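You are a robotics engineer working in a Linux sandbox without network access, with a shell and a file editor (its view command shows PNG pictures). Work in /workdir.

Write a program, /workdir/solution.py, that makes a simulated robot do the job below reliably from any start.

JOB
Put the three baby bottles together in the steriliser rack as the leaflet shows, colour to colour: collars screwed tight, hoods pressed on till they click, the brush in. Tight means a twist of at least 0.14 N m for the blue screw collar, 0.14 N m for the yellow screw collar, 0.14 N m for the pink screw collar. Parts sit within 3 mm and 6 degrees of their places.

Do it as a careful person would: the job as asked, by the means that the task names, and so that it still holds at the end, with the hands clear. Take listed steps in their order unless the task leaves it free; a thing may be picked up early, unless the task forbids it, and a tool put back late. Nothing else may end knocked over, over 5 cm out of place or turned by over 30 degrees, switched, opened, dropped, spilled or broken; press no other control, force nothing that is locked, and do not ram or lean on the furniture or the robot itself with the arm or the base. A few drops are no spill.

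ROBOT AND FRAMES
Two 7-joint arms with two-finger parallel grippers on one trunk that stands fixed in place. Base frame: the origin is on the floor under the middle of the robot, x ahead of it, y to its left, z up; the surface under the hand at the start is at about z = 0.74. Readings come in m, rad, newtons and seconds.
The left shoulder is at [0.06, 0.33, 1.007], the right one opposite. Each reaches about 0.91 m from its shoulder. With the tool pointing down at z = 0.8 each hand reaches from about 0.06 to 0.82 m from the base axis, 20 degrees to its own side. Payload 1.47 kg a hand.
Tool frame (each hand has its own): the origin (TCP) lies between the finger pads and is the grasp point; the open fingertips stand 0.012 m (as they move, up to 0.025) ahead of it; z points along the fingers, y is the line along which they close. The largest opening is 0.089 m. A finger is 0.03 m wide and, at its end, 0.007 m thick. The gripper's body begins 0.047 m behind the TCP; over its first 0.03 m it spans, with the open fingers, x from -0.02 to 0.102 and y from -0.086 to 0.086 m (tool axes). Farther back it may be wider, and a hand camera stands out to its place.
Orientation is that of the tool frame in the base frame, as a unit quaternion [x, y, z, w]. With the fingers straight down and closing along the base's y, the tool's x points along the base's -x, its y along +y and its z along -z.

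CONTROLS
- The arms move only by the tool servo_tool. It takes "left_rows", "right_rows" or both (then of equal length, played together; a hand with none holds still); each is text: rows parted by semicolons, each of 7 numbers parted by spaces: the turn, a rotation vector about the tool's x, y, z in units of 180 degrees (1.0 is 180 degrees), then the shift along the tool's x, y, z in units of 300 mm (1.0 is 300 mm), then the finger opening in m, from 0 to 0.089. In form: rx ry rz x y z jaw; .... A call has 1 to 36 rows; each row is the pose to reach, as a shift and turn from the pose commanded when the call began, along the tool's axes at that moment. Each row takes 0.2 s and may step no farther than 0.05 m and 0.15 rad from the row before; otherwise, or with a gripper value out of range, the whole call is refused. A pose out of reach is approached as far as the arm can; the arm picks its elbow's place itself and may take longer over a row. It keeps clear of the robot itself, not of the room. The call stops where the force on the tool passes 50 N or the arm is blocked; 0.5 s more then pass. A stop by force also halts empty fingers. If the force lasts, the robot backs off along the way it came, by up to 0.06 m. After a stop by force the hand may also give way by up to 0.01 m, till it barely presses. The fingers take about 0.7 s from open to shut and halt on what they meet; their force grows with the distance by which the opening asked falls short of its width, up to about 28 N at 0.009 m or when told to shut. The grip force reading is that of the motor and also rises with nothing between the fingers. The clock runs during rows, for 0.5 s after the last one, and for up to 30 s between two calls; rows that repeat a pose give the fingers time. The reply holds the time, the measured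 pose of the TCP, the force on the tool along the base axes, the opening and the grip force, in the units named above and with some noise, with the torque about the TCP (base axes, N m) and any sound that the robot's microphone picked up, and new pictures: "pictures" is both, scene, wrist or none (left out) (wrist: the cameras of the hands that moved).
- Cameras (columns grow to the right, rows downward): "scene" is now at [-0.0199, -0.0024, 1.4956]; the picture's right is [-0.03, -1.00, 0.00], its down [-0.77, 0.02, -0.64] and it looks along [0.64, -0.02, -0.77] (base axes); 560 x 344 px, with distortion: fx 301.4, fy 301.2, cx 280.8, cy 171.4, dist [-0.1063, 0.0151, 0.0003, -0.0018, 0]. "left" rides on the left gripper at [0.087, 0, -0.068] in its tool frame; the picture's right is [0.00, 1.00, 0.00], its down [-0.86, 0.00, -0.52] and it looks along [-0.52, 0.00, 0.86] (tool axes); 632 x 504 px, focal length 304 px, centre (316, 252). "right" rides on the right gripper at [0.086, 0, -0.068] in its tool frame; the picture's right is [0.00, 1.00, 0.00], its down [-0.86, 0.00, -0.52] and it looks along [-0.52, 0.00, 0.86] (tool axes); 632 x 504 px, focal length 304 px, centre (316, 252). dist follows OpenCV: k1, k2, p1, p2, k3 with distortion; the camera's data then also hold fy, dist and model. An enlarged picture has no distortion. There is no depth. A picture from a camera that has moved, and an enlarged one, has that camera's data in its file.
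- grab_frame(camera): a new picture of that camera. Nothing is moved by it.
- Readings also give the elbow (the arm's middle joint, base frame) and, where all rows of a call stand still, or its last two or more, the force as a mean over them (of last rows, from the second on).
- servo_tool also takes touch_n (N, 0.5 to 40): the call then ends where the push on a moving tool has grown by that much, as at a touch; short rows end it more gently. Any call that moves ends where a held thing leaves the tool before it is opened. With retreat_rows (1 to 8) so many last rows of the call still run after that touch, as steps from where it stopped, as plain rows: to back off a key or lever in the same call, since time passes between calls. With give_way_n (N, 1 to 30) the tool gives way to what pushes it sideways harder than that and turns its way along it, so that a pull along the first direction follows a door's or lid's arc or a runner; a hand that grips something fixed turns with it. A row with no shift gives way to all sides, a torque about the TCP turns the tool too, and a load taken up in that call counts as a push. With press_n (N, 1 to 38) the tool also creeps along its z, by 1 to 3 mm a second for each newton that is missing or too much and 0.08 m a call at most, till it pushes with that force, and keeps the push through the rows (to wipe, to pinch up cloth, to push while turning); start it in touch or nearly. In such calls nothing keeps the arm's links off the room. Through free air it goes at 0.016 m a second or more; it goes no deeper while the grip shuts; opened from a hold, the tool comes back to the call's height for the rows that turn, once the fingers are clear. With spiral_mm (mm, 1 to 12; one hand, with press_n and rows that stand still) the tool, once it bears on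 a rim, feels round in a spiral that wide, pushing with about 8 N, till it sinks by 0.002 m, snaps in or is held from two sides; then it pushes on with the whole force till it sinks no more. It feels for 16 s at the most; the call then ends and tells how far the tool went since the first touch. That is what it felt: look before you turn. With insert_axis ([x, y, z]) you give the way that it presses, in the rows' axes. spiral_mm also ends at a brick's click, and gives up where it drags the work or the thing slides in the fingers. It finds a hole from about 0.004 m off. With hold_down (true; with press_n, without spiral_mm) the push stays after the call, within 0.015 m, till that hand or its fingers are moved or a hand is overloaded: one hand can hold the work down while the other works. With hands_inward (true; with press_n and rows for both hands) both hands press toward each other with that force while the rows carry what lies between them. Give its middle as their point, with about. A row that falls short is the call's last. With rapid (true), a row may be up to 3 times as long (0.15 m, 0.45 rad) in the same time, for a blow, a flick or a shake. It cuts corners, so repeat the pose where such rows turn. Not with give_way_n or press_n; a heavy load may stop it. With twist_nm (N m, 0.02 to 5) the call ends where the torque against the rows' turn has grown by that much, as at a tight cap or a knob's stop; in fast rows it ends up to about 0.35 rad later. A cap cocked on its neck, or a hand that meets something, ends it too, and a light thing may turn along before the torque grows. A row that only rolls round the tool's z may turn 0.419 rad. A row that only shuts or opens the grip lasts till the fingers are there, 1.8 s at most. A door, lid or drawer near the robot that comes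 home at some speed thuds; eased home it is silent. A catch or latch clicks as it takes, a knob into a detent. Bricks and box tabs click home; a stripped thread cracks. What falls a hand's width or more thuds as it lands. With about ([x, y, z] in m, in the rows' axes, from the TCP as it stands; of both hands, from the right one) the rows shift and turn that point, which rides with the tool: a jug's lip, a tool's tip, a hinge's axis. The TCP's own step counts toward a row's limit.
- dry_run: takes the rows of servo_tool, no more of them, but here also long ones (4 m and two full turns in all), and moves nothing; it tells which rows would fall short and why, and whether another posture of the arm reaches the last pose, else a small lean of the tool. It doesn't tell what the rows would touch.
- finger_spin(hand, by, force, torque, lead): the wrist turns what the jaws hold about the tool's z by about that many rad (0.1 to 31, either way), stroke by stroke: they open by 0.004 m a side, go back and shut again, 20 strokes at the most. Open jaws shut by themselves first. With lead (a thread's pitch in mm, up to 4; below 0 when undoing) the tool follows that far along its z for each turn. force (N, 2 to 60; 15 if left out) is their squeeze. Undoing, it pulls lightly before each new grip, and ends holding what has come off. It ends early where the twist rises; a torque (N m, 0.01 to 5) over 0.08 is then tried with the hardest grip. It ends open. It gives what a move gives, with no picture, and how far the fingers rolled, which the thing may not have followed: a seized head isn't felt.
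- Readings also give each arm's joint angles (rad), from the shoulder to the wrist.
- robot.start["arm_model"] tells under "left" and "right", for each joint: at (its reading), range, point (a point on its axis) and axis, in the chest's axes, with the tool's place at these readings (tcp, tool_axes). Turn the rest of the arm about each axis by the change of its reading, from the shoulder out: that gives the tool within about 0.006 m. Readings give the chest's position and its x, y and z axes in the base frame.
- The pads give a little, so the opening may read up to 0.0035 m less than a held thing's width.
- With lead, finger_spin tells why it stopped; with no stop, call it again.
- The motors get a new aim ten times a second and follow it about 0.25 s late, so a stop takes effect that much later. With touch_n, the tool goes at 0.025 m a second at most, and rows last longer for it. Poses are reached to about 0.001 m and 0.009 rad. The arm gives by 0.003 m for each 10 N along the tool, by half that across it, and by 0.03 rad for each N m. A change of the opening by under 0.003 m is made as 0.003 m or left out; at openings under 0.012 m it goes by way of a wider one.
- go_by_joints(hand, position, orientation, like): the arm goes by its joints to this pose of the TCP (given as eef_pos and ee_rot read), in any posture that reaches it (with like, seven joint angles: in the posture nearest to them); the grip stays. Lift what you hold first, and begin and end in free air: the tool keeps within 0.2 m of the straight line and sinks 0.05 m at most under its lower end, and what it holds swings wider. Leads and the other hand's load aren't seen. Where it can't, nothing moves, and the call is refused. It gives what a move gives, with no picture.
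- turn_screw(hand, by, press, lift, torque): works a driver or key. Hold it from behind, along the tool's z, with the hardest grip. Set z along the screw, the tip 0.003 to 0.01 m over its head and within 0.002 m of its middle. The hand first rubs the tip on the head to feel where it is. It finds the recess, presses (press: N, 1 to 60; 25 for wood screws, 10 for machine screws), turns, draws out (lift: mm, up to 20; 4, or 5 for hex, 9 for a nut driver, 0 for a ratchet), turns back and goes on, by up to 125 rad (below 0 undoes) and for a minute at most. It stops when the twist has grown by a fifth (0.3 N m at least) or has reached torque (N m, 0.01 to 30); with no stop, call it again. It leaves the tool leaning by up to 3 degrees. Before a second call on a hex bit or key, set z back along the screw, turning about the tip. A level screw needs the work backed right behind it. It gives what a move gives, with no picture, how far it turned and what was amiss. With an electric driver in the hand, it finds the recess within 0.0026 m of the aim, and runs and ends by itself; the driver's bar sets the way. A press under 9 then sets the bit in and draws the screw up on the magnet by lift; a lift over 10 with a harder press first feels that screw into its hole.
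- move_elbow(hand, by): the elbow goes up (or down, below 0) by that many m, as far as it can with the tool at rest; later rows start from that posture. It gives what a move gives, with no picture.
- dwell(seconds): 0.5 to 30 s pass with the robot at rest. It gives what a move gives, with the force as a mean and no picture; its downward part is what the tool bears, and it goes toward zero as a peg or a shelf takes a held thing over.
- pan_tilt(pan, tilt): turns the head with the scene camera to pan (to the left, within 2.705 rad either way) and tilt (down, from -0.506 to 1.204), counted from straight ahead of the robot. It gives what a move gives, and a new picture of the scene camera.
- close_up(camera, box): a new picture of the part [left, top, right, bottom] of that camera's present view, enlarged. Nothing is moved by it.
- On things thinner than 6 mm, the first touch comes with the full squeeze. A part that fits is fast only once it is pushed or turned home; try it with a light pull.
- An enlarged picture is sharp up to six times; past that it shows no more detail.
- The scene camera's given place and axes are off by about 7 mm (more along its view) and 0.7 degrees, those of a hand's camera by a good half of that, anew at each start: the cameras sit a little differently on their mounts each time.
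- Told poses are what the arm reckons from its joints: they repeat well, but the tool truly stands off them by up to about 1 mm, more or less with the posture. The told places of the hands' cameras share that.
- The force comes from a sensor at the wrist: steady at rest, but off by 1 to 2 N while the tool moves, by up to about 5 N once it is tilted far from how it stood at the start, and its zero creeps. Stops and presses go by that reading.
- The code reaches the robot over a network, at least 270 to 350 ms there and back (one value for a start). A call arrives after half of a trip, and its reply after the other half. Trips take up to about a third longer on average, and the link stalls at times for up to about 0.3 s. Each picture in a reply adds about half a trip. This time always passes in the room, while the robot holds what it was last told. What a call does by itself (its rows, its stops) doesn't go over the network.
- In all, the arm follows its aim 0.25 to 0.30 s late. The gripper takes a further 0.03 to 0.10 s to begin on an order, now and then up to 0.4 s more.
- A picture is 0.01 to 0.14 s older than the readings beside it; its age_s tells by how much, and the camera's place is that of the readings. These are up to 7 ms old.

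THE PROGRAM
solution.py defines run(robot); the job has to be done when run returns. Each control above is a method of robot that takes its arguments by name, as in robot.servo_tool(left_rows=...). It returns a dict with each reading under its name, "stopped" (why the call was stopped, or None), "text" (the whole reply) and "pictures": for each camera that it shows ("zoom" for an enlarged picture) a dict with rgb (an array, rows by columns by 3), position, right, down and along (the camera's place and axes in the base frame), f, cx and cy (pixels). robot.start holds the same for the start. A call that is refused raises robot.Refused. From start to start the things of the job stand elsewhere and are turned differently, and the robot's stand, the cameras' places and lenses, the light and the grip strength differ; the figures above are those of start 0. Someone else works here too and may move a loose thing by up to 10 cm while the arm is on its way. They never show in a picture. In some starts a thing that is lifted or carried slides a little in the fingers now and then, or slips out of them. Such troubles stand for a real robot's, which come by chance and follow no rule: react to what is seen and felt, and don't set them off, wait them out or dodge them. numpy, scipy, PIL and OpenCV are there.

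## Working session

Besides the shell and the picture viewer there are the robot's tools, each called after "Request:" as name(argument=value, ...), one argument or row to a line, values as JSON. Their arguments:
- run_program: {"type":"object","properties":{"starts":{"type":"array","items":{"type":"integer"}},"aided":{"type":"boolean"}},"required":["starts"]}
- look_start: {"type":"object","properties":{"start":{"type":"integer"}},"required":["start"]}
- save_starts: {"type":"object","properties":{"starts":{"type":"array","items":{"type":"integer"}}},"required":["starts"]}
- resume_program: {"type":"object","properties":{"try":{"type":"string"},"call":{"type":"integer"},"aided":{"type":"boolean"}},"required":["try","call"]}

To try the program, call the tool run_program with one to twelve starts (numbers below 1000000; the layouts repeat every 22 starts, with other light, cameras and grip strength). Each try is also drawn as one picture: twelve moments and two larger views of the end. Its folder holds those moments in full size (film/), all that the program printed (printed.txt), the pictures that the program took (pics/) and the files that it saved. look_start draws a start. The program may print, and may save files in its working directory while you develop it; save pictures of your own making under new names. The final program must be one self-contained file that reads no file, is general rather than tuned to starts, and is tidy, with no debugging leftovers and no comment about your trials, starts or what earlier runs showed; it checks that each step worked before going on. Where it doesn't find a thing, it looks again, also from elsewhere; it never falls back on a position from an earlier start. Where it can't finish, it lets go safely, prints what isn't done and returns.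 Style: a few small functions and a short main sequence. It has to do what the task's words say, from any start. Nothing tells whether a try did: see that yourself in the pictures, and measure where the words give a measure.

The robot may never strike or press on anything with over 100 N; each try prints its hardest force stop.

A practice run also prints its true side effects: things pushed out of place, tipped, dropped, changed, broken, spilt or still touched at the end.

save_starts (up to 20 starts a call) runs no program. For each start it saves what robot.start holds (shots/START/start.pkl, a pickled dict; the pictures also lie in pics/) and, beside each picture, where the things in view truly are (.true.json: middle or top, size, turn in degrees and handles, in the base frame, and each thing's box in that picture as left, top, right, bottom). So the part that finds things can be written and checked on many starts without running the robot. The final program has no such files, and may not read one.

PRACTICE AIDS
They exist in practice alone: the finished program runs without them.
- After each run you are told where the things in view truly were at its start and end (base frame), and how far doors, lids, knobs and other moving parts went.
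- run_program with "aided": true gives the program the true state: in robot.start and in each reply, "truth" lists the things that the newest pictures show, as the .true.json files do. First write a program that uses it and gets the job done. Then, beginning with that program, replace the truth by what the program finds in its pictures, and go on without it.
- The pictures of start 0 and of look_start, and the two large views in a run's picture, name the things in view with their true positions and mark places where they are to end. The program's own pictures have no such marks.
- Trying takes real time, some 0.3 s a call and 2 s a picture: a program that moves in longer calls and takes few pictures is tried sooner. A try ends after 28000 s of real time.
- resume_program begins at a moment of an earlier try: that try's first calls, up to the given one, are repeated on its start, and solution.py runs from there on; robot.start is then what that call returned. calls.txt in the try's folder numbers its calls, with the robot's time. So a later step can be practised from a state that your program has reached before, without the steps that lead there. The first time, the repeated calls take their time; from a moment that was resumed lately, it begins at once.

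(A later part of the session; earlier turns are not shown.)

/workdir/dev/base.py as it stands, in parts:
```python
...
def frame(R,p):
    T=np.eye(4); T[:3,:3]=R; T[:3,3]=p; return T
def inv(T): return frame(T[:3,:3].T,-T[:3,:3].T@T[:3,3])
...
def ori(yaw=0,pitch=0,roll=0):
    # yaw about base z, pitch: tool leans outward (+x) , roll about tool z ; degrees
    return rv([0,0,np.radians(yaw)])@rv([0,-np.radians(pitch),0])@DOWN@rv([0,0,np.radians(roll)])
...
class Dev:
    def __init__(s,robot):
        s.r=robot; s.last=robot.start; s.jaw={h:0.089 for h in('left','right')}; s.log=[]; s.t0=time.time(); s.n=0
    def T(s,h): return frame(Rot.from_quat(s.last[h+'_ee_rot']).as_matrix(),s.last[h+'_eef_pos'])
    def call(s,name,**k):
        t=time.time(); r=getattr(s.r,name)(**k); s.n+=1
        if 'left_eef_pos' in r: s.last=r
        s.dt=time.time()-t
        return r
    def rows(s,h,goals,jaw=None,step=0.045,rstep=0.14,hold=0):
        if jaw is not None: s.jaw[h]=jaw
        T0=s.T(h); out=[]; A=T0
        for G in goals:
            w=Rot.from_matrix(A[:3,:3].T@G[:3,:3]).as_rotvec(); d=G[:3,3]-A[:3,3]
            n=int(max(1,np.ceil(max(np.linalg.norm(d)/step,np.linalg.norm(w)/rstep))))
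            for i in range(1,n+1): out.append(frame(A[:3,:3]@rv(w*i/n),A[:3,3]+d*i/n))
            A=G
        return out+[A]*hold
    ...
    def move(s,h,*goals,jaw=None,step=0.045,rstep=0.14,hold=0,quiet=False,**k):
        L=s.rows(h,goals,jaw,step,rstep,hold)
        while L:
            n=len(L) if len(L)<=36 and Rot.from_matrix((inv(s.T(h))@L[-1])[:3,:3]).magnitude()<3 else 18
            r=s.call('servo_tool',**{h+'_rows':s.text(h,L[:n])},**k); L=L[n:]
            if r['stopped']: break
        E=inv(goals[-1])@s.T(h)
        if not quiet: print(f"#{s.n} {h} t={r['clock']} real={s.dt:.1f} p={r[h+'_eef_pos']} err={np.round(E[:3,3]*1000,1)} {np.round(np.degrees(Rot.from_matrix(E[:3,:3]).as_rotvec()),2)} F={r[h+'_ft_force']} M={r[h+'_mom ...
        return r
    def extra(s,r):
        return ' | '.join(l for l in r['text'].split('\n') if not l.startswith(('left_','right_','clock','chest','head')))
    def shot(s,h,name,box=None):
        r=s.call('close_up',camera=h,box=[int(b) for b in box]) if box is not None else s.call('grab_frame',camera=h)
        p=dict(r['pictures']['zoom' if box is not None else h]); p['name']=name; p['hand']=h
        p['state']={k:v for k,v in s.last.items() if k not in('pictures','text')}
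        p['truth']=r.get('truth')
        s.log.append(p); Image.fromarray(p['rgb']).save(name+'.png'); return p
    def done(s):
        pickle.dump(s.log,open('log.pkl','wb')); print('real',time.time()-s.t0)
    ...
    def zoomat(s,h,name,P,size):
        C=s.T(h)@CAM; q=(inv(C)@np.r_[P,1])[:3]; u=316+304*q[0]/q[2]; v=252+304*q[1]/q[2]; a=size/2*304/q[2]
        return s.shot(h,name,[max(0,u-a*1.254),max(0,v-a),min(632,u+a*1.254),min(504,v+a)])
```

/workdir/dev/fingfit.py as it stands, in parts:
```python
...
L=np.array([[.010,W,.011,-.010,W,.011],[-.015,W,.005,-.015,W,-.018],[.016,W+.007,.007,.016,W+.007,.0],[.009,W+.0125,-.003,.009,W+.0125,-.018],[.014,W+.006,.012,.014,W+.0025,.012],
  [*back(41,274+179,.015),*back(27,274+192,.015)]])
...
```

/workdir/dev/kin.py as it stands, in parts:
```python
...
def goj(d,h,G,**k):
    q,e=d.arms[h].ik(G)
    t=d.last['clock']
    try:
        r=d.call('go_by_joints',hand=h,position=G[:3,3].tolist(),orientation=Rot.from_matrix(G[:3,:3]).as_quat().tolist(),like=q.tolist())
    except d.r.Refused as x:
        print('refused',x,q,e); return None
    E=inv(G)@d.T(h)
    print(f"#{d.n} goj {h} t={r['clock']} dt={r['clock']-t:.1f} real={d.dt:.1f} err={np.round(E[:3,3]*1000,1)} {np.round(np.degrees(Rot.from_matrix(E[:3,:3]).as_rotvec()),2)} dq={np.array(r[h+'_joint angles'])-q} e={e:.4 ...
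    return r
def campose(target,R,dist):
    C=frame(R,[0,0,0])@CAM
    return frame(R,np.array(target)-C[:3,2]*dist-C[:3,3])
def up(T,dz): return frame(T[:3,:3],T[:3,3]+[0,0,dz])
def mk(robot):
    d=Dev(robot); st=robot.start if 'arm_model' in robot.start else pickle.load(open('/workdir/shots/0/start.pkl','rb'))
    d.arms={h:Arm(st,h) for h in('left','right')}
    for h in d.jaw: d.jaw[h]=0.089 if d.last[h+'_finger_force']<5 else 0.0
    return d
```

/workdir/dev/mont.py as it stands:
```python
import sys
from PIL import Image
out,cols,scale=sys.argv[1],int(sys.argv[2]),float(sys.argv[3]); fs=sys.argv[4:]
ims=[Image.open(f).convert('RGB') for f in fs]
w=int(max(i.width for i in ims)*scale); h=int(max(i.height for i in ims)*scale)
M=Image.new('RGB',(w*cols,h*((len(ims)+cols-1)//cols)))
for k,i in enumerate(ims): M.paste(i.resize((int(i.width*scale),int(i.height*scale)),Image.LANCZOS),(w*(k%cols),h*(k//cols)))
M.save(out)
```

```bash
cd /workdir
cd dev; python3 - <<'E'
s=open('base.py').read()
s=s.replace("s.log=[]; s.t0=time.time(); s.n=0","s.log=[]; s.t0=time.time(); s.n=0; s.cmd={h:s.T(h) for h in s.jaw}")
s=s.replace("        s.dt=time.time()-t\n","        s.dt=time.time()-t\n        if 'hand' in k: s.cmd[k['hand']]=s.T(k['hand'])\n")
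s=s.replace("T0=s.T(h); out=[]","T0=s.cmd[h]; out=[]").replace("        T0=s.T(h)\n        return ';'","        T0=s.cmd[h]\n        return ';'")
s=s.replace("**k); L=L[n:]\n","**k)\n            s.cmd[h]=s.T(h) if r['stopped'] or 'press_n' in k or 'give_way_n' in k or 'reach' in r['text'] else L[n-1]; L=L[n:]\n")
open('base.py','w').write(s)
s=open('kin.py').read()
s=s.replace("    E=inv(G)@d.T(h)\n    print(f\"#{d.n} goj","    E=inv(G)@d.T(h); d.cmd[h]=G\n    print(f\"#{d.n} goj")
s+='''def say(d,h,r,tag=''):
    print(f"#{d.n} {tag} {h} t={r['clock']} real={d.dt:.1f} p={r[h+'_eef_pos']} q7={r[h+'_joint angles'][6]} F={r[h+'_ft_force']} M={r[h+'_moment']} w={r[h+'_grip_width']} g={r[h+'_finger_force']} stop={r['stopped']} {d.extra(r)}")
def tr(d,key):
    for t in d.last.get('truth',[]):
        if key in t['name']: print('   ',t['name'],t['centre'],'yaw',t['yaw'],'tilt',t['tilt'])
'''
open('kin.py','w').write(s)
E
cat > e6.py <<'E'
def run(robot):
    d=mk(robot); Y=np.array([.543,.1028])
    goj(d,'right',frame(ori(180),[0.45,-0.3,1.02]))
    h='left'
    R=ori(-25,14,180); G=frame(R,[.723,.023,.752+.092])
    goj(d,h,up(G,.10)); d.move(h,G,jaw=.05,step=.02); d.move(h,G,jaw=0); d.move(h,up(G,.07),step=.02); d.shot(h,'brush_in')
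    P=frame(R,[*(Y+[.06,-.0475]),.76+.092])
    d.move(h,up(P,.06),up(P,.024),hold=1)
    V=campose([.603,.055,.79],ori(20,25,180),.25); goj(d,'right',V); d.zoomat('right','b0',[.603,.055,.79],.1)
    d.move(h,up(P,-.004),touch_n=5); d.zoomat('right','b1',[.603,.055,.79],.1)
    d.move(h,d.cmd[h],jaw=.05); d.move(h,up(P,.1)); d.zoomat('right','b2',[.603,.055,.81],.15)
    R=ori(-20,8,180); G=frame(R,[.693,.088,.752+.078])
    d.move(h,up(G,.13),jaw=.075); d.move(h,G,step=.02); d.move(h,G,jaw=0); d.move(h,up(G,.14),step=.02); d.shot(h,'bottle_in')
    P=frame(ori(60,8,180),[*Y,.76+.078])
    d.move(h,up(P,.14),up(P,.035),hold=1); d.zoomat('right','c0',[*Y,.8],.12)
    d.move(h,up(P,-.004),touch_n=5); d.zoomat('right','c1',[*Y,.8],.12)
    r=d.call('dwell',seconds=.5); say(d,h,r)
    d.done()
E
cat base.py kin.py e6.py > ../solution.py
```

```text
(no output)
```

Request:
run_program(
  starts=[7],
)

```text
start 7: the program crashed; ended at 16 s after 9 calls; force stops 0; side effects: baby brush is still touched; picture: runs/010_start7/film.png
truly, at the start (base frame, m): blue baby bottle middle [0.727, -0.112, 0.808], turned -14.0 degrees; vent tube middle [0.706, 0.464, 0.766], turned 96.0 degrees; rubber teat middle [0.491, 0.338, 0.773], turned -165.0 degrees; yellow baby bottle middle [0.693, 0.088, 0.808], turned 15.0 degrees; vent tube middle [0.642, 0.311, 0.766], turned 127.0 degrees; rubber teat middle [0.569, 0.275, 0.773], turned 83.0 degrees; pink baby bottle middle [0.697, -0.246, 0.808], turned 79.0 degrees; vent tube middle [0.451, 0.074, 0.777], turned -28.0 degrees; rubber teat middle [0.681, 0.381, 0.773], turned 15.0 degrees; teat brush middle [0.723, 0.023, 0.808], turned 90.0 degrees; blue screw collar middle [0.469, -0.133, 0.766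], turned 142.0 degrees; blue bottle hood middle [0.759, 0.384, 0.773], turned 32.0 degrees; yellow screw collar middle [0.516, -0.263, 0.766], turned 84.0 degrees; yellow bottle hood middle [0.609, -0.294, 0.773], turned 117.0 degrees; pink screw collar middle [0.608, -0.092, 0.766], turned 90.0 degrees; pink bottle hood middle [0.442, 0.19, 0.769], turned -2.0 degrees
truly, at the end (base frame, m): blue baby bottle middle [0.727, -0.112, 0.808], turned -14.0 degrees; vent tube middle [0.706, 0.466, 0.766], turned 96.0 degrees; rubber teat middle [0.491, 0.338, 0.773], turned -165.0 degrees; yellow baby bottle middle [0.693, 0.088, 0.808], turned 15.0 degrees; vent tube middle [0.641, 0.313, 0.766], turned 127.0 degrees; rubber teat middle [0.569, 0.275, 0.773], turned 83.0 degrees; pink baby bottle middle [0.697, -0.246, 0.808], turned 79.0 degrees; vent tube middle [0.451, 0.074, 0.777], turned -28.0 degrees; rubber teat middle [0.681, 0.381, 0.773], turned 15.0 degrees; teat brush middle [0.603, 0.056, 0.84], turned 90.0 degrees; blue screw collar middle [0.469, -0.133, 0.766], turned 142.0 degrees; blue bottle hood middle [0.759, 0.384, 0.773], turned 32.0 degrees; yellow screw collar middle [0.516, -0.263, 0.766], turned 84.0 degrees; yellow bottle hood middle [0.609, -0.294, 0.773], turned 117.0 degrees; pink screw collar middle [0.608, -0.092, 0.766], turned 90.0 degrees; pink bottle hood middle [0.442, 0.19, 0.769], turned -2.0 degrees
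2] e=0.0000 None 
#2 goj left t=7.7 dt=4.0 real=5.8 err=[ 0.5 -0.3  0.1] [-0.18 -0.06 -0.23] dq=[ 0.0043  0.0052 -0.01   -0.0087  0.0133  0.0052 -0.0041] e=0.0000 None 
#3 left t=9.6 real=1.8 p=[0.7227, 0.0229, 0.8442] err=[-0.2  0.2 -0.2] [-0.17  0.04 -0.11] F=[-0.5, -0.1, 0.3] M=[0.01, -0.06, 0.02] w=0.05 g=0.0 stop=None left joints allow a turn about the tool's z of: [3.316, -3.316]
#4 left t=11.0 real=2.5 p=[0.7225, 0.023, 0.8441] err=[-0.4  0.2 -0.2] [-0.19 -0.07 -0.12] F=[-0.3, 0.1, 0.1] M=[-0.05, -0.04, 0.0] w=0.0216 g=27.9 stop=None left joints allow a turn about the tool's z of: [3.316, -3.316]
#5 left t=12.6 real=3.3 p=[0.7232, 0.0235, 0.9131] err=[-0.2 -0.5  0.9] [-0.19 -0.07 -0.12] F=[-0.1, 0.1, -0.4] M=[-0.02, -0.02, 0.01] w=0.0216 g=27.9 stop=None left joints allow a turn about the tool's z of: [3.316, -3.316]
#7 left t=15.2 real=3.0 p=[0.6021, 0.0556, 0.8752] err=[-1.1  0.1  0.5] [ 0.02 -0.12  0.02] F=[-0.1, 0.0, -0.2] M=[-0.02, -0.02, 0.01] w=0.0216 g=28.2 stop=None left joints allow a turn about the tool's z of: [3.665, -3.665]
refused it found no way there; nothing moved [ 0.6514  0.3452 -0.0006  1.8259 -0.2368  0.5643  0.4762] 2.969278341144028e-15
Traceback (most recent call last):
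  File "solution.py", line 132, in run
    V=campose([.603,.055,.79],ori(20,25,180),.25); goj(d,'right',V); d.zoomat('right','b0',[.603,.055,.79],.1)
                                                                     ~~~~~~~~^^^^^^^^^^^^^^^^^^^^^^^^^^^^^^^^^
  File "solution.py", line 64, in zoomat
    return s.shot(h,name,[max(0,u-a*1.254),max(0,v-a),min(632,u+a*1.254),min(504,v+a)])
           ~~~~~~^^^^^^^^^^^^^^^^^^^^^^^^^^^^^^^^^^^^^^^^^^^^^^^^^^^^^^^^^^^^^^^^^^^^^^
  File "solution.py", line 51, in shot
    r=s.call('close_up',camera=h,box=[int(b) for b in box]) if box is not None else s.call('grab_frame',camera=h)
      ~~~~~~^^^^^^^^^^^^^^^^^^^^^^^^^^^^^^^^^^^^^^^^^^^^^^^
  File "solution.py", line 21, in call
    t=time.time(); r=getattr(s.r,name)(**k); s.n+=1
                     ~~~~~~~~~~~~~~~~~^^^^^
Refused: -89 is not a number from 0 to 632
```

```bash
cd /workdir/dev; cat ../runs/010_start7/calls.txt | cut -c1-100; cat > e6.py <<'E'
def run(robot):
    d=mk(robot); Y=np.array([.543,.1028]); h='left'
    R=ori(-25,14,180)
    P=frame(R,[*(Y+[.06,-.0475]),.76+.092])
    V=campose([.56,.08,.83],ori(60,45,180),.30); goj(d,'right',V); d.zoomat('right','b0',[.603,.055,.79],.1)
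    d.move(h,up(P,-.004),touch_n=5); d.zoomat('right','b1',[.603,.055,.79],.1)
    d.move(h,d.cmd[h],jaw=.05); d.move(h,up(P,.1)); d.zoomat('right','b2',[.603,.055,.81],.15)
    R=ori(-20,8,180); G=frame(R,[.693,.088,.752+.078])
    d.move(h,up(G,.13),jaw=.075); d.move(h,G,step=.02); d.move(h,G,jaw=0); d.move(h,up(G,.14),step=.02); d.shot(h,'bottle_in')
    P=frame(ori(-5,8,180),[*Y,.76+.078])
    d.move(h,up(P,.14),up(P,.035),hold=1); d.zoomat('right','c0',[*Y,.8],.12)
    d.move(h,up(P,-.004),touch_n=5); d.zoomat('right','c1',[*Y,.8],.12)
    r=d.call('dwell',seconds=.5); say(d,h,r)
    d.done()
E
sed -i "s/if not l.startswith(('left_'/if 'joints allow' not in l and not l.startswith(('left_'/" base.py
cat base.py kin.py e6.py > ../solution.py
```

```text
1 3.7 s go_by_joints
2 7.7 s go_by_joints
3 9.6 s servo_tool
4 11.0 s servo_tool
5 12.6 s servo_tool
6 13.0 s grab_frame
7 15.2 s servo_tool
```

Request:
resume_program(
  try="010_start7",
  call=7,
)

```text
start 7: the program ran to its end; ended at 42 s after 17 calls; force stops 0; side effects: baby bottle yellow is still touched; picture: runs/011_start7/film.png
truly, at the start (base frame, m): blue baby bottle middle [0.727, -0.112, 0.808], turned -14.0 degrees; vent tube middle [0.706, 0.464, 0.766], turned 96.0 degrees; rubber teat middle [0.491, 0.338, 0.773], turned -165.0 degrees; yellow baby bottle middle [0.693, 0.088, 0.808], turned 15.0 degrees; vent tube middle [0.642, 0.311, 0.766], turned 127.0 degrees; rubber teat middle [0.569, 0.275, 0.773], turned 83.0 degrees; pink baby bottle middle [0.697, -0.246, 0.808], turned 79.0 degrees; vent tube middle [0.451, 0.074, 0.777], turned -28.0 degrees; rubber teat middle [0.681, 0.381, 0.773], turned 15.0 degrees; teat brush middle [0.723, 0.023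, 0.808], turned 90.0 degrees; blue screw collar middle [0.469, -0.133, 0.766], turned 142.0 degrees; blue bottle hood middle [0.759, 0.384, 0.773], turned 32.0 degrees; yellow screw collar middle [0.516, -0.263, 0.766], turned 84.0 degrees; yellow bottle hood middle [0.609, -0.294, 0.773], turned 117.0 degrees; pink screw collar middle [0.608, -0.092, 0.766], turned 90.0 degrees; pink bottle hood middle [0.442, 0.19, 0.769], turned -2.0 degrees
truly, at the end (base frame, m): blue baby bottle middle [0.727, -0.112, 0.808], turned -14.0 degrees; vent tube middle [0.706, 0.466, 0.766], turned 96.0 degrees; rubber teat middle [0.491, 0.338, 0.773], turned -165.0 degrees; yellow baby bottle middle [0.543, 0.103, 0.816], turned 30.0 degrees; vent tube middle [0.641, 0.313, 0.766], turned 127.0 degrees; rubber teat middle [0.569, 0.275, 0.773], turned 83.0 degrees; pink baby bottle middle [0.697, -0.246, 0.808], turned 79.0 degrees; vent tube middle [0.451, 0.074, 0.777], turned -28.0 degrees; rubber teat middle [0.681, 0.381, 0.773], turned 15.0 degrees; teat brush middle [0.604, 0.056, 0.816], turned 90.0 degrees; blue screw collar middle [0.469, -0.133, 0.766], turned 142.0 degrees; blue bottle hood middle [0.759, 0.384, 0.773], turned 32.0 degrees; yellow screw collar middle [0.516, -0.263, 0.766], turned 84.0 degrees; yellow bottle hood middle [0.609, -0.294, 0.773], turned 117.0 degrees; pink screw collar middle [0.608, -0.092, 0.766], turned 90.0 degrees; pink bottle hood middle [0.442, 0.19, 0.769], turned -2.0 degrees
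#1 goj right t=17.7 dt=2.5 real=2.1 err=[ 0.1 -0.4  0.2] [ 0.14 -0.09  0.05] dq=[-0.0913  0.0007  0.089  -0.0019  0.0005  0.0065  0.002 ] e=0.0000 None 
#3 left t=20.6 real=5.5 p=[0.604, 0.0556, 0.852] err=[ 1.7 -0.7 -3.7] [ 0.05 -0.   -0.09] F=[0.0, -0.1, 0.8] M=[-0.02, -0.05, 0.01] w=0.0216 g=28.1 stop=stopped in row 1 (left hand): the force on the tool changed by as much as was asked; the commanded pose now lies on the row's line, as far along as the tool got stopped in row 1 (left hand): the force on the tool changed by as much as was asked; the commanded pose now lies on the row's line, as far along as the tool got
#5 left t=22.5 real=3.4 p=[0.604, 0.0556, 0.8519] err=[-0.   0.   0.1] [0. 0. 0.] F=[-0.2, 0.1, 0.1] M=[-0.02, -0.03, 0.01] w=0.05 g=0.0 stop=None 
#6 left t=24.0 real=1.3 p=[0.6022, 0.0554, 0.951] err=[-1.   0.2  0.8] [ 0.05 -0.   -0.09] F=[-0.2, 0.0, -0.4] M=[-0.01, -0.02, 0.01] w=0.05 g=0.0 stop=None 
#8 left t=26.3 real=1.6 p=[0.6925, 0.0883, 0.9596] err=[-0.6 -0.1  0.3] [0.01 0.03 0.1 ] F=[0.0, 0.2, -0.7] M=[-0.04, -0.02, 0.0] w=0.0749 g=0.1 stop=None 
#9 left t=28.6 real=1.9 p=[0.6928, 0.0876, 0.8294] err=[-0.1  0.4  0.6] [0.14 0.13 0.11] F=[-0.3, 0.0, 0.1] M=[-0.01, -0.05, 0.01] w=0.0752 g=0.0 stop=None 
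#10 left t=30.5 real=4.4 p=[0.6929, 0.0878, 0.83] err=[-0.   0.2 -0. ] [0.14 0.13 0.11] F=[-0.3, 0.0, 0.1] M=[-0.01, -0.04, 0.0] w=0.0547 g=28.0 stop=None 
#11 left t=33.1 real=4.7 p=[0.6925, 0.0878, 0.9701] err=[-0.4  0.4 -0.2] [0.14 0.13 0.11] F=[-0.4, 0.0, -0.2] M=[0.0, -0.05, 0.01] w=0.0547 g=27.5 stop=None 
#13 left t=36.2 real=6.6 p=[0.5424, 0.1028, 0.8729] err=[-0.6  0.1  0. ] [0.01 0.27 0.06] F=[-0.1, 0.3, -0.3] M=[-0.04, -0.01, 0.0] w=0.0547 g=27.7 stop=None 
#15 left t=39.6 real=9.6 p=[0.5422, 0.1025, 0.838] err=[-0.2  0.4 -4.1] [0.01 0.27 0.06] F=[-0.5, 0.2, 0.5] M=[0.01, 0.01, 0.01] w=0.0547 g=27.5 stop=stopped in row 1 (left hand): the force on the tool changed by as much as was asked; the commanded pose now lies on the row's line, as far along as the tool got stopped in row 1 (left hand): the force on the tool changed by as much as was asked; the commanded pose now lies on the row's line, as far along as the tool got
#17  left t=41.6 real=7.2 p=[0.5423, 0.1024, 0.838] q7=0.426 F=[-0.4, 0.2, 0.1] M=[-0.01, -0.02, 0.01] w=0.0547 g=28.1 stop=None 
real 57.41670322418213
```

```bash
cd /workdir/dev; sed -i "s/stop={r\['stopped'\]} {s.extra(r)}/stop={bool(r['stopped'])} {s.extra(r)[:300]}/" base.py;  cat > e6.py <<'E'
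def run(robot):
    d=mk(robot); Y=np.array([.543,.1028]); h='left'; top=.872; c=[*Y,top+.01]
    d.move(h,d.cmd[h],jaw=.07); d.move(h,up(d.cmd[h],.12))
    V=campose(c,ori(60,55,180),.25); d.move('right',V); d.zoomat('right','n0',c,.09)
    R=ori(180); G=frame(R,[.451,.074,.74+.083])
    d.move(h,up(G,.14),jaw=.06); d.move(h,G,step=.02); d.move(h,G,jaw=0); d.move(h,up(G,.15),step=.03)
    P=frame(R,[*Y,top-.058+.083]); d.move(h,up(P,.09),up(P,.025),hold=1); d.move(h,up(P,-.012),touch_n=3); d.zoomat('right','n1',c,.09)
    d.move(h,d.cmd[h],jaw=.06); d.move(h,up(P,.08)); d.zoomat('right','n2',c,.09)
    G=frame(R,[.491,.338,.752+.03]); d.move(h,up(G,.2),up(G,.05),jaw=.05); d.move(h,G,step=.02); d.move(h,G,jaw=0); d.move(h,up(G,.2))
    P=frame(R,[*Y,top+.004+.03]); d.move(h,up(P,.08),up(P,.025),hold=1); d.zoomat('right','n3',c,.09); d.move(h,up(P,-.012),touch_n=3); d.zoomat('right','n4',c,.09)
    d.move(h,d.cmd[h],jaw=.05); d.move(h,up(P,.08)); d.zoomat('right','n5',c,.09)
    V=campose(c,ori(-70,55,180),.25); goj(d,'left',V); h='right'
    G=frame(R,[.516,-.263,.752+.026]); goj(d,h,up(G,.15)); d.move(h,G,jaw=.07,step=.025); d.move(h,G,jaw=0); d.move(h,up(G,.2))
    P=frame(R,[*Y,top-.015+.026]); d.move(h,up(P,.1),up(P,.035),hold=1); d.zoomat('left','n6',c,.09); d.move(h,up(P,-.012),touch_n=5); d.zoomat('left','n7',c,.09)
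    d.done()
E
cat base.py kin.py e6.py > ../solution.py; tail -1 ../runs/011_start7/calls.txt
```

```text
24 41.6 s dwell
```

Request:
resume_program(
  try="011_start7",
  call=24,
  aided=true,
)

```text
start 7: the program ran to its end; ended at 101 s after 34 calls; force stops 2, the hardest at 50 N; side effects: baby collar yellow is still touched; picture: runs/012_start7/film.png
truly, at the start (base frame, m): blue baby bottle middle [0.727, -0.112, 0.808], turned -14.0 degrees; vent tube middle [0.706, 0.464, 0.766], turned 96.0 degrees; rubber teat middle [0.491, 0.338, 0.773], turned -165.0 degrees; yellow baby bottle middle [0.693, 0.088, 0.808], turned 15.0 degrees; vent tube middle [0.642, 0.311, 0.766], turned 127.0 degrees; rubber teat middle [0.569, 0.275, 0.773], turned 83.0 degrees; pink baby bottle middle [0.697, -0.246, 0.808], turned 79.0 degrees; vent tube middle [0.451, 0.074, 0.777], turned -28.0 degrees; rubber teat middle [0.681, 0.381, 0.773], turned 15.0 degrees; teat brush middle [0.723, 0.023, 0.808], turned 90.0 degrees; blue screw collar middle [0.469, -0.133, 0.766], turned 142.0 degrees; blue bottle hood middle [0.759, 0.384, 0.773], turned 32.0 degrees; yellow screw collar middle [0.516, -0.263, 0.766], turned 84.0 degrees; yellow bottle hood middle [0.609, -0.294, 0.773], turned 117.0 degrees; pink screw collar middle [0.608, -0.092, 0.766], turned 90.0 degrees; pink bottle hood middle [0.442, 0.19, 0.769], turned -2.0 degrees
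truly, at the end (base frame, m): blue baby bottle middle [0.727, -0.112, 0.808], turned -14.0 degrees; vent tube middle [0.706, 0.466, 0.766], turned 96.0 degrees; rubber teat middle [0.544, 0.103, 0.893], turned -164.0 degrees; yellow baby bottle middle [0.543, 0.103, 0.816], turned 33.0 degrees; vent tube middle [0.641, 0.313, 0.766], turned 127.0 degrees; rubber teat middle [0.57, 0.275, 0.773], turned 83.0 degrees; pink baby bottle middle [0.697, -0.246, 0.808], turned 79.0 degrees; vent tube middle [0.451, 0.074, 0.777], turned -28.0 degrees; rubber teat middle [0.682, 0.381, 0.773], turned 15.0 degrees; teat brush middle [0.605, 0.056, 0.816], turned 90.0 degrees; blue screw collar middle [0.469, -0.133, 0.766], turned 142.0 degrees; yellow screw collar middle [0.543, 0.103, 0.88], turned 84.0 degrees; yellow bottle hood middle [0.609, -0.294, 0.773], turned 117.0 degrees; pink screw collar middle [0.608, -0.092, 0.766], turned 90.0 degrees; pink bottle hood middle [0.442, 0.19, 0.769], turned -2.0 degrees; steriliser rack middle [0.566, 0.103, 0.77], turned -90.0 degrees
 the hardest at 50 N
#19 left t=73.0 real=8.2 p=[0.542, 0.1028, 0.9313] err=[-1.   0.  -0.3] [0.   0.57 0.23] F=[-0.2, 0.1, 0.0] M=[-0.02, -0.03, 0.0] w=0.0209 g=27.7 stop=False stops so far: 2, the hardest at 50 N
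#21 left t=76.2 real=5.4 p=[0.5424, 0.1022, 0.9016] err=[-0.6  0.6 -7.6] [0.   0.57 0.23] F=[-0.1, 0.2, 0.5] M=[-0.01, -0.06, 0.01] w=0.0209 g=28.3 stop=True stops so far: 2, the hardest at 50 N | stopped in row 1 (left hand): the force on the tool changed by as much as was asked; the commanded pose now lies on the row's line, as far along as the tool got
#23 left t=78.4 real=7.9 p=[0.5424, 0.1022, 0.9016] err=[0. 0. 0.] [0. 0. 0.] F=[-0.3, 0.1, -0.1] M=[-0.02, -0.05, 0.0] w=0.05 g=0.0 stop=False stops so far: 2, the hardest at 50 N
#24 left t=79.8 real=3.8 p=[0.5428, 0.1035, 0.9861] err=[-0.2 -0.7 -0.1] [-0.11  0.11 -0.34] F=[0.0, 0.1, 0.1] M=[-0.02, 0.0, 0.0] w=0.05 g=0.0 stop=False stops so far: 2, the hardest at 50 N
#26 goj left t=84.2 dt=4.4 real=5.9 err=[ 0.1  0.1 -0.2] [ 0.08  0.08 -0.07] dq=[ 0.0185 -0.0021 -0.0233  0.0035  0.009  -0.0049 -0.0041] e=0.0000 None stops so far: 2, the hardest at 50 N
#27 goj right t=87.5 dt=3.3 real=5.4 err=[ 0.2  0.3 -0.3] [-0.23  0.23  0.23] dq=[ 0.1281 -0.0013 -0.1289  0.0004 -0.0019 -0.0017  0.0041] e=0.0000 None stops so far: 2, the hardest at 50 N
#28 right t=89.7 real=3.7 p=[0.516, -0.2628, 0.7779] err=[ 0.  -0.2  0.1] [-0.23  0.11  0.11] F=[0.2, -0.1, 0.4] M=[0.01, 0.03, 0.01] w=0.0698 g=0.1 stop=False stops so far: 2, the hardest at 50 N
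#29 right t=91.7 real=5.0 p=[0.5158, -0.263, 0.7779] err=[-0.2  0.   0.1] [-0.23  0.23  0.11] F=[-0.2, -0.1, 0.1] M=[0.01, -0.03, 0.0] w=0.0529 g=27.5 stop=False stops so far: 2, the hardest at 50 N
#30 right t=93.6 real=5.0 p=[0.516, -0.2632, 0.9774] err=[0.  0.2 0.6] [-0.23  0.11  0.11] F=[0.3, -0.1, -0.4] M=[0.0, 0.01, -0.01] w=0.0529 g=28.3 stop=False stops so far: 2, the hardest at 50 N
#31 right t=97.6 real=10.7 p=[0.5429, 0.1027, 0.9172] err=[-0.1  0.1  0.8] [0.11 0.23 0.11] F=[-0.1, 0.2, 0.0] M=[-0.02, -0.03, 0.0] w=0.0529 g=27.7 stop=False stops so far: 2, the hardest at 50 N
#33 right t=100.7 real=10.4 p=[0.543, 0.1028, 0.8912] err=[  0.    0.  -20.2] [0.11 0.23 0.11] F=[0.0, 0.0, 0.8] M=[-0.04, -0.03, 0.0] w=0.0529 g=27.6 stop=True stops so far: 2, the hardest at 50 N | stopped in row 2 (right hand): the force on the tool changed by as much as was asked; the commanded pose now lies on the row's line, as far along as the tool got
real 149.14121341705322
```

```bash
cd /workdir; head -16 runs/012_start7/printed.txt | cut -c1-330; python3 dev/mont.py v.png 4 0.62 runs/012_start7/n{0,1,2,3,4,5,6,7}.png
```

```text
#1 left t=42.8 real=2.3 p=[0.5425, 0.1022, 0.838] err=[0. 0. 0.] [0. 0. 0.] F=[-0.2, 0.1, 0.0] M=[-0.02, -0.04, 0.01] w=0.0698 g=0.1 stop=False 
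#2 left t=44.3 real=0.8 p=[0.5426, 0.1032, 0.9576] err=[-0.  -1.   0.4] [0. 0. 0.] F=[-0.4, 0.2, -0.1] M=[-0.02, -0.05, 0.0] w=0.0698 g=0.1 stop=False 
#3 right t=45.5 real=0.6 p=[0.4954, 0.0208, 1.0008] err=[-0.  -0.2  0.1] [ 0.02 -0.02 -0.23] F=[2.2, 0.5, -1.8] M=[0.15, 0.03, 0.19] w=0.0889 g=0.1 stop=False 
#5 left t=48.0 real=3.2 p=[0.4635, 0.087, 0.9603] err=[ 12.5 -13.    2.7] [-0.34 -1.83 -2.52] F=[29.2, 12.1, -7.7] M=[-0.14, 1.3, 0.69] w=0.0601 g=0.0 stop=False 
#6 left t=50.1 real=4.4 p=[0.4618, 0.0725, 0.8933] err=[ 10.8   1.5 -70.3] [-2.75 -0.8  -1.26] F=[0.4, 1.4, 1.9] M=[-0.13, 0.0, 0.02] w=0.0601 g=0.2 stop=True left hand out of reach, approached as far as the arm can: row 7 (row 7: the arm would meet the other arm; short by 0.011 m and 0.0 rad) | stops so far: 1, the hardest at 5
#7 left t=51.5 real=3.3 p=[0.4583, 0.0755, 0.8415] err=[  7.3  -1.5 -18.5] [-0.46 -0.57 -0.23] F=[-0.1, 0.1, 0.0] M=[0.0, -0.03, 0.0] w=0.0079 g=0.1 stop=True stops so far: 2, the hardest at 50 N | stopped in row 2 (left hand): the force on the tool passed its limit at 50 N (the readings are from after the stop); the commanded p
#8 left t=53.4 real=4.2 p=[0.4497, 0.0742, 0.9728] err=[-1.3 -0.2  0.2] [-0.11  0.34  0.11] F=[0.0, 0.1, -0.3] M=[-0.02, 0.0, 0.0] w=0.0 g=22.3 stop=False stops so far: 2, the hardest at 50 N
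#9 left t=55.4 real=4.0 p=[0.5424, 0.1024, 0.9226] err=[-0.6  0.4 -0.6] [-0.11  0.23  0.11] F=[-0.1, 0.0, 0.2] M=[0.0, -0.02, 0.0] w=0.0 g=22.3 stop=False stops so far: 2, the hardest at 50 N
#10 left t=57.8 real=4.4 p=[0.5423, 0.1025, 0.8853] err=[-0.7  0.3 -0.3] [-0.11  0.23  0.11] F=[0.0, 0.1, 0.2] M=[-0.01, 0.0, 0.01] w=0.0 g=22.7 stop=False stops so far: 2, the hardest at 50 N
#12 left t=60.4 real=7.9 p=[0.5437, 0.1022, 0.8891] err=[ 0.7  0.6 -4.1] [-0.23  0.57  0.11] F=[-1.6, 0.9, 6.3] M=[-0.01, -0.03, -0.01] w=0.0583 g=0.4 stop=False stops so far: 2, the hardest at 50 N
#13 left t=61.9 real=4.9 p=[0.5421, 0.1025, 0.9769] err=[-0.9  0.3  0.1] [ 0.    0.46 -0.  ] F=[-0.2, 0.2, -0.3] M=[-0.04, -0.02, 0.01] w=0.0601 g=0.0 stop=False stops so far: 2, the hardest at 50 N
#15 left t=65.5 real=5.4 p=[0.4908, 0.338, 0.8323] err=[-0.2  0.  -0.3] [0.11 0.34 0.11] F=[0.1, 0.2, 0.0] M=[-0.03, 0.0, 0.0] w=0.0504 g=0.0 stop=False stops so far: 2, the hardest at 50 N
#16 left t=66.9 real=5.7 p=[0.4908, 0.3383, 0.7826] err=[-0.2 -0.3 -0.6] [-0.11  0.57  0.11] F=[-1.8, 1.6, 1.8] M=[-0.05, -0.02, -0.02] w=0.05 g=0.1 stop=False stops so far: 2, the hardest at 50 N
#17 left t=68.4 real=6.8 p=[0.4909, 0.3377, 0.7815] err=[-0.1  0.3  0.5] [0.   0.46 0.23] F=[0.1, 0.2, 0.1] M=[-0.03, 0.01, 0.01] w=0.0209 g=27.9 stop=False stops so far: 2, the hardest at 50 N
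#18 left t=70.4 real=6.0 p=[0.4901, 0.3384, 0.9821] err=[-0.9 -0.4 -0.1] [0.   0.46 0.23] F=[-0.2, 0.1, -0.2] M=[-0.02, -0.03, 0.0] w=0.0209 g=27.7 stop=False stops so far: 2, the hardest at 50 N
#19 left t=73.0 real=8.2 p=[0.542, 0.1028, 0.9313] err=[-1.   0.  -0.3] [0.   0.57 0.23] F=[-0.2, 0.1, 0.0] M=[-0.02, -0.03, 0.0] w=0.0209 g=27.7 stop=False stops so far: 2, the hardest at 50 N
```

View /workdir/v.png

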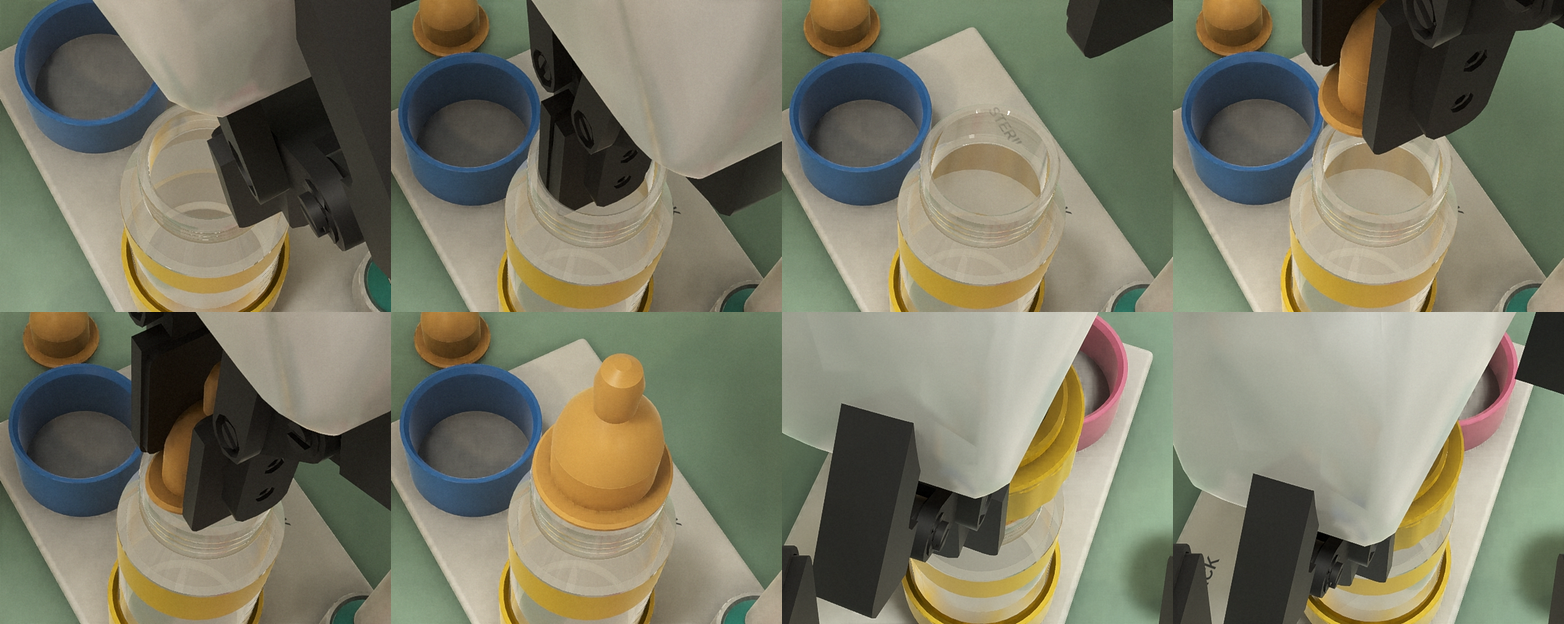

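```bash
cd /workdir/dev; cat > e6.py <<'E'
def run(robot):
    d=mk(robot); Y=np.array([.543,.1028]); h='right'; top=.872; c=[*Y,top+.0]
    V=campose(c,ori(-60,65,180),.38); d.move('left',V); d.zoomat('left','s0',c,.14); tr(d,'yellow')
    for i in range(3):
        r=d.call('finger_spin',hand=h,by=6.0,force=20,torque=0.2,lead=3); say(d,h,r); tr(d,'yellow'); tr(d,'rack')
        d.zoomat('left','s%d'%(i+1),c,.14)
    d.done()
E
cat base.py kin.py e6.py > ../solution.py; tail -2 ../runs/012_start7/calls.txt
```

```text
57 100.7 s servo_tool
58 101.0 s close_up
```

Request:
resume_program(
  try="012_start7",
  call=57,
  aided=true,
)

```text
start 7: the program ran to its end; ended at 191 s after 8 calls; force stops 2, the hardest at 50 N; side effects: none; picture: runs/013_start7/film.png
truly, at the start (base frame, m): blue baby bottle middle [0.727, -0.112, 0.808], turned -14.0 degrees; vent tube middle [0.706, 0.464, 0.766], turned 96.0 degrees; rubber teat middle [0.491, 0.338, 0.773], turned -165.0 degrees; yellow baby bottle middle [0.693, 0.088, 0.808], turned 15.0 degrees; vent tube middle [0.642, 0.311, 0.766], turned 127.0 degrees; rubber teat middle [0.569, 0.275, 0.773], turned 83.0 degrees; pink baby bottle middle [0.697, -0.246, 0.808], turned 79.0 degrees; vent tube middle [0.451, 0.074, 0.777], turned -28.0 degrees; rubber teat middle [0.681, 0.381, 0.773], turned 15.0 degrees; teat brush middle [0.723, 0.023, 0.808], turned 90.0 degrees; blue screw collar middle [0.469, -0.133, 0.766], turned 142.0 degrees; blue bottle hood middle [0.759, 0.384, 0.773], turned 32.0 degrees; yellow screw collar middle [0.516, -0.263, 0.766], turned 84.0 degrees; yellow bottle hood middle [0.609, -0.294, 0.773], turned 117.0 degrees; pink screw collar middle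 [0.608, -0.092, 0.766], turned 90.0 degrees; pink bottle hood middle [0.442, 0.19, 0.769], turned -2.0 degrees
truly, at the end (base frame, m): blue baby bottle middle [0.727, -0.112, 0.808], turned -14.0 degrees; rubber teat middle [0.542, 0.103, 0.893], turned 41.0 degrees; yellow baby bottle middle [0.543, 0.103, 0.816], turned -122.0 degrees; vent tube middle [0.641, 0.313, 0.766], turned 127.0 degrees; rubber teat middle [0.57, 0.275, 0.773], turned 83.0 degrees; pink baby bottle middle [0.697, -0.246, 0.808], turned 79.0 degrees; vent tube middle [0.451, 0.074, 0.777], turned -28.0 degrees; rubber teat middle [0.682, 0.381, 0.773], turned 15.0 degrees; teat brush middle [0.605, 0.056, 0.816], turned 90.0 degrees; blue screw collar middle [0.469, -0.133, 0.766], turned 142.0 degrees; blue bottle hood middle [0.76, 0.384, 0.773], turned 32.0 degrees; yellow screw collar middle [0.543, 0.103, 0.875], turned 133.0 degrees; yellow bottle hood middle [0.609, -0.294, 0.773], turned 117.0 degrees; pink screw collar middle [0.608, -0.092, 0.766], turned 90.0 degrees; pink bottle hood middle [0.442, 0.19, 0.769], turned -2.0 degrees; steriliser rack middle [0.566, 0.103, 0.77], turned -90.0 degrees
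#1 left t=102.2 real=4.7 p=[0.4495, 0.2642, 1.0803] err=[-0.3  0.3  0. ] [0.21 0.21 0.26] F=[-0.2, 0.1, 0.3] M=[-0.01, -0.04, 0.02] w=0.0889 g=0.1 stop=False stops so far: 2, the hardest at 50 N
    yellow baby bottle [0.543, 0.103, 0.816] yaw 33.0 tilt 0
    yellow screw collar [0.543, 0.103, 0.88] yaw 84.0 tilt 0
    yellow bottle hood [0.609, -0.294, 0.773] yaw 117.0 tilt 0
#3  right t=131.7 real=65.6 p=[0.5426, 0.1022, 0.8912] q7=0.513 F=[0.0, -0.2, -0.1] M=[0.02, -0.01, 0.0] w=0.0659 g=0.1 stop=None stops so far: 2, the hardest at 50 N | fingers rolled: 6.004 | strokes: 4
    yellow baby bottle [0.544, 0.103, 0.816] yaw -163.0 tilt 0
    yellow screw collar [0.544, 0.103, 0.879] yaw 100.0 tilt 0
    yellow bottle hood [0.609, -0.294, 0.773] yaw 117.0 tilt 0
#5  right t=161.1 real=94.9 p=[0.5436, 0.1038, 0.8904] q7=0.241 F=[-0.2, 0.1, 0.0] M=[-0.01, -0.04, 0.0] w=0.0659 g=0.1 stop=None stops so far: 2, the hardest at 50 N | fingers rolled: 6.004 | strokes: 4
    yellow baby bottle [0.543, 0.103, 0.816] yaw 45.0 tilt 0
    yellow screw collar [0.543, 0.103, 0.877] yaw 117.0 tilt 0
    yellow bottle hood [0.609, -0.294, 0.773] yaw 117.0 tilt 0
#7  right t=190.1 real=73.7 p=[0.5435, 0.1047, 0.8905] q7=-0.023 F=[0.0, -0.2, 0.0] M=[0.02, -0.01, 0.01] w=0.0659 g=0.1 stop=None stops so far: 2, the hardest at 50 N | fingers rolled: 6.004 | strokes: 4
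    yellow baby bottle [0.543, 0.103, 0.816] yaw -122.0 tilt 0
    yellow screw collar [0.543, 0.103, 0.875] yaw 133.0 tilt 0
    yellow bottle hood [0.609, -0.294, 0.773] yaw 117.0 tilt 0
real 244.92532658576965
```

```bash
cd /workdir/dev; cat > e6.py <<'E'
def run(robot):
    d=mk(robot); Y=np.array([.543,.1028]); h='left'; top=.872; c=[*Y,top+.01]
    d.move(h,d.cmd[h],jaw=.07); d.move(h,up(d.cmd[h],.12))
    V=campose(c,ori(85,72,180),.40); goj(d,'right',V)
    R=ori(180); G=frame(R,[.451,.074,.74+.083])
    d.move(h,up(G,.14),jaw=.06); d.move(h,G,step=.02); d.move(h,G,jaw=0); d.move(h,up(G,.15),step=.03)
    P=frame(R,[*Y,top-.058+.083]); d.move(h,up(P,.09),up(P,.025),hold=1); d.move(h,up(P,-.012),touch_n=3); d.zoomat('right','n1',c,.09)
    d.move(h,d.cmd[h],jaw=.06); d.move(h,up(P,.08)); d.zoomat('right','n2',c,.09); tr(d,'vent')
    G=frame(R,[.491,.338,.752+.03]); d.move(h,up(G,.2),up(G,.05),jaw=.05); d.move(h,G,step=.02); d.move(h,G,jaw=0); d.move(h,up(G,.2))
    P=frame(R,[*Y,top+.004+.03]); d.move(h,up(P,.08),up(P,.025),hold=1); d.move(h,up(P,-.012),touch_n=3); d.zoomat('right','n4',c,.09)
    d.move(h,d.cmd[h],jaw=.05); d.move(h,up(P,.08)); d.zoomat('right','n5',c,.09); tr(d,'teat')
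    V=campose(c,ori(-85,72,180),.40); goj(d,'left',V); h='right'
    G=frame(R,[.516,-.263,.752+.026]); goj(d,h,up(G,.15)); d.move(h,G,jaw=.07,step=.025); d.move(h,G,jaw=0); d.move(h,up(G,.2))
    P=frame(R,[*Y,top-.005+.026]); d.move(h,up(P,.09),up(P,.025),hold=1); d.zoomat('left','n6',c,.09); d.move(h,up(P,-.012),touch_n=5); d.zoomat('left','n7',c,.09)
    d.done()
E
cat base.py kin.py e6.py > ../solution.py
```

```text
(no output)
```

Request:
resume_program(
  try="011_start7",
  call=24,
  aided=true,
)

```text
start 7: the program ran to its end; ended at 100 s after 32 calls; force stops 0; side effects: baby collar yellow is still touched; picture: runs/014_start7/film.png
truly, at the start (base frame, m): blue baby bottle middle [0.727, -0.112, 0.808], turned -14.0 degrees; vent tube middle [0.706, 0.464, 0.766], turned 96.0 degrees; rubber teat middle [0.491, 0.338, 0.773], turned -165.0 degrees; yellow baby bottle middle [0.693, 0.088, 0.808], turned 15.0 degrees; vent tube middle [0.642, 0.311, 0.766], turned 127.0 degrees; rubber teat middle [0.569, 0.275, 0.773], turned 83.0 degrees; pink baby bottle middle [0.697, -0.246, 0.808], turned 79.0 degrees; vent tube middle [0.451, 0.074, 0.777], turned -28.0 degrees; rubber teat middle [0.681, 0.381, 0.773], turned 15.0 degrees; teat brush middle [0.723, 0.023, 0.808], turned 90.0 degrees; blue screw collar middle [0.469, -0.133, 0.766], turned 142.0 degrees; blue bottle hood middle [0.759, 0.384, 0.773], turned 32.0 degrees; yellow screw collar middle [0.516, -0.263, 0.766], turned 84.0 degrees; yellow bottle hood middle [0.609, -0.294, 0.773], turned 117.0 degrees; pink screw collar middle [0.608, -0.092, 0.766], turned 90.0 degrees; pink bottle hood middle [0.442, 0.19, 0.769], turned -2.0 degrees
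truly, at the end (base frame, m): blue baby bottle middle [0.727, -0.112, 0.808], turned -14.0 degrees; vent tube middle [0.706, 0.466, 0.766], turned 96.0 degrees; rubber teat middle [0.543, 0.103, 0.897], turned -158.0 degrees; yellow baby bottle middle [0.543, 0.103, 0.816], turned 30.0 degrees; vent tube middle [0.641, 0.313, 0.766], turned 127.0 degrees; rubber teat middle [0.569, 0.275, 0.773], turned 83.0 degrees; pink baby bottle middle [0.697, -0.246, 0.808], turned 79.0 degrees; vent tube middle [0.543, 0.102, 0.851], turned -28.0 degrees; rubber teat middle [0.681, 0.381, 0.773], turned 15.0 degrees; teat brush middle [0.605, 0.056, 0.816], turned 90.0 degrees; blue screw collar middle [0.469, -0.133, 0.766], turned 142.0 degrees; blue bottle hood middle [0.759, 0.384, 0.773], turned 32.0 degrees; yellow screw collar middle [0.543, 0.103, 0.88], turned 84.0 degrees; yellow bottle hood middle [0.609, -0.294, 0.773], turned 117.0 degrees; pink screw collar middle [0.608, -0.092, 0.766], turned 90.0 degrees; pink bottle hood middle [0.442, 0.19, 0.769], turned -2.0 degrees
1, -0.01, 0.0] w=0.0209 g=28.2 stop=False 
#17 left t=70.6 real=3.0 p=[0.4899, 0.3378, 0.9822] err=[-1.1  0.2 -0.2] [ 0.23 -0.11  0.11] F=[0.2, 0.0, -0.1] M=[0.01, 0.02, -0.01] w=0.0209 g=27.7 stop=False 
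#18 left t=73.2 real=4.1 p=[0.5431, 0.102, 0.9313] err=[ 0.1  0.8 -0.3] [ 0.11 -0.11  0.11] F=[-0.1, 0.2, -0.2] M=[-0.03, -0.02, 0.0] w=0.0209 g=28.0 stop=False 
#19 left t=74.9 real=5.3 p=[0.5432, 0.1022, 0.9193] err=[  0.2   0.6 -25.3] [ 0.11 -0.11  0.11] F=[0.0, 0.2, 0.4] M=[-0.02, 0.0, 0.0] w=0.0209 g=27.6 stop=True stopped in row 1 (left hand): the force on the tool changed by as much as was asked; the commanded pose now lies on the row's line, as far along as the tool got
#21 left t=76.9 real=7.0 p=[0.543, 0.1023, 0.9192] err=[-0.2 -0.1  0.1] [0. 0. 0.] F=[-0.1, 0.2, -0.1] M=[-0.03, -0.01, 0.0] w=0.05 g=0.1 stop=False 
#22 left t=78.4 real=3.0 p=[0.5424, 0.103, 0.9868] err=[-0.6 -0.2 -0.8] [ 0.    0.   -0.23] F=[-0.1, 0.1, 0.2] M=[-0.02, 0.0, 0.0] w=0.05 g=0.0 stop=False 
    rubber teat [0.543, 0.104, 0.897] yaw -159.0 tilt 0
    rubber teat [0.569, 0.275, 0.773] yaw 83.0 tilt 0
    rubber teat [0.681, 0.381, 0.773] yaw 15.0 tilt 0
    teat brush [0.605, 0.056, 0.816] yaw 90.0 tilt 0
#24 goj left t=83.1 dt=4.7 real=6.2 err=[ 0.6  0.2 -0.2] [ 0.24 -0.09  0.06] dq=[ 0.0121 -0.0046 -0.0139  0.0013  0.002  -0.002   0.0002] e=0.0000 None 
#25 goj right t=86.7 dt=3.6 real=5.4 err=[ 0.3 -0.5  0.1] [ 0.    0.   -0.34] dq=[ 0.1441  0.0027 -0.1429 -0.0026  0.0021  0.0003 -0.0059] e=0.0000 None 
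#26 right t=88.9 real=3.4 p=[0.5164, -0.2629, 0.7778] err=[ 0.4 -0.1  0.2] [-0.   -0.11 -0.  ] F=[0.2, 0.2, 0.0] M=[-0.03, 0.02, 0.0] w=0.0698 g=0.1 stop=False 
#27 right t=90.9 real=4.7 p=[0.516, -0.2628, 0.7777] err=[ 0.  -0.2  0.3] [ 0.  0. -0.] F=[0.1, 0.1, -0.1] M=[-0.02, 0.0, 0.0] w=0.0529 g=28.1 stop=False 
#28 right t=92.8 real=5.3 p=[0.5159, -0.2628, 0.9773] err=[-0.1 -0.2  0.7] [-0.   -0.11 -0.  ] F=[-0.1, 0.0, -0.6] M=[0.0, -0.03, 0.01] w=0.0529 g=27.9 stop=False 
#29 right t=96.2 real=9.4 p=[0.543, 0.1025, 0.9177] err=[0.  0.3 0.3] [-0.   -0.11 -0.  ] F=[-0.1, 0.0, 0.0] M=[0.0, -0.02, 0.0] w=0.0529 g=28.1 stop=False 
#31 right t=99.2 real=9.5 p=[0.5424, 0.1028, 0.8911] err=[ -0.6   0.  -10.1] [ 0.  0. -0.] F=[-0.1, 0.4, 0.5] M=[-0.01, -0.04, 0.01] w=0.0529 g=27.9 stop=True stopped in row 1 (right hand): the force on the tool changed by as much as was asked; the commanded pose now lies on the row's line, as far along as the tool got
real 126.93695068359375
```

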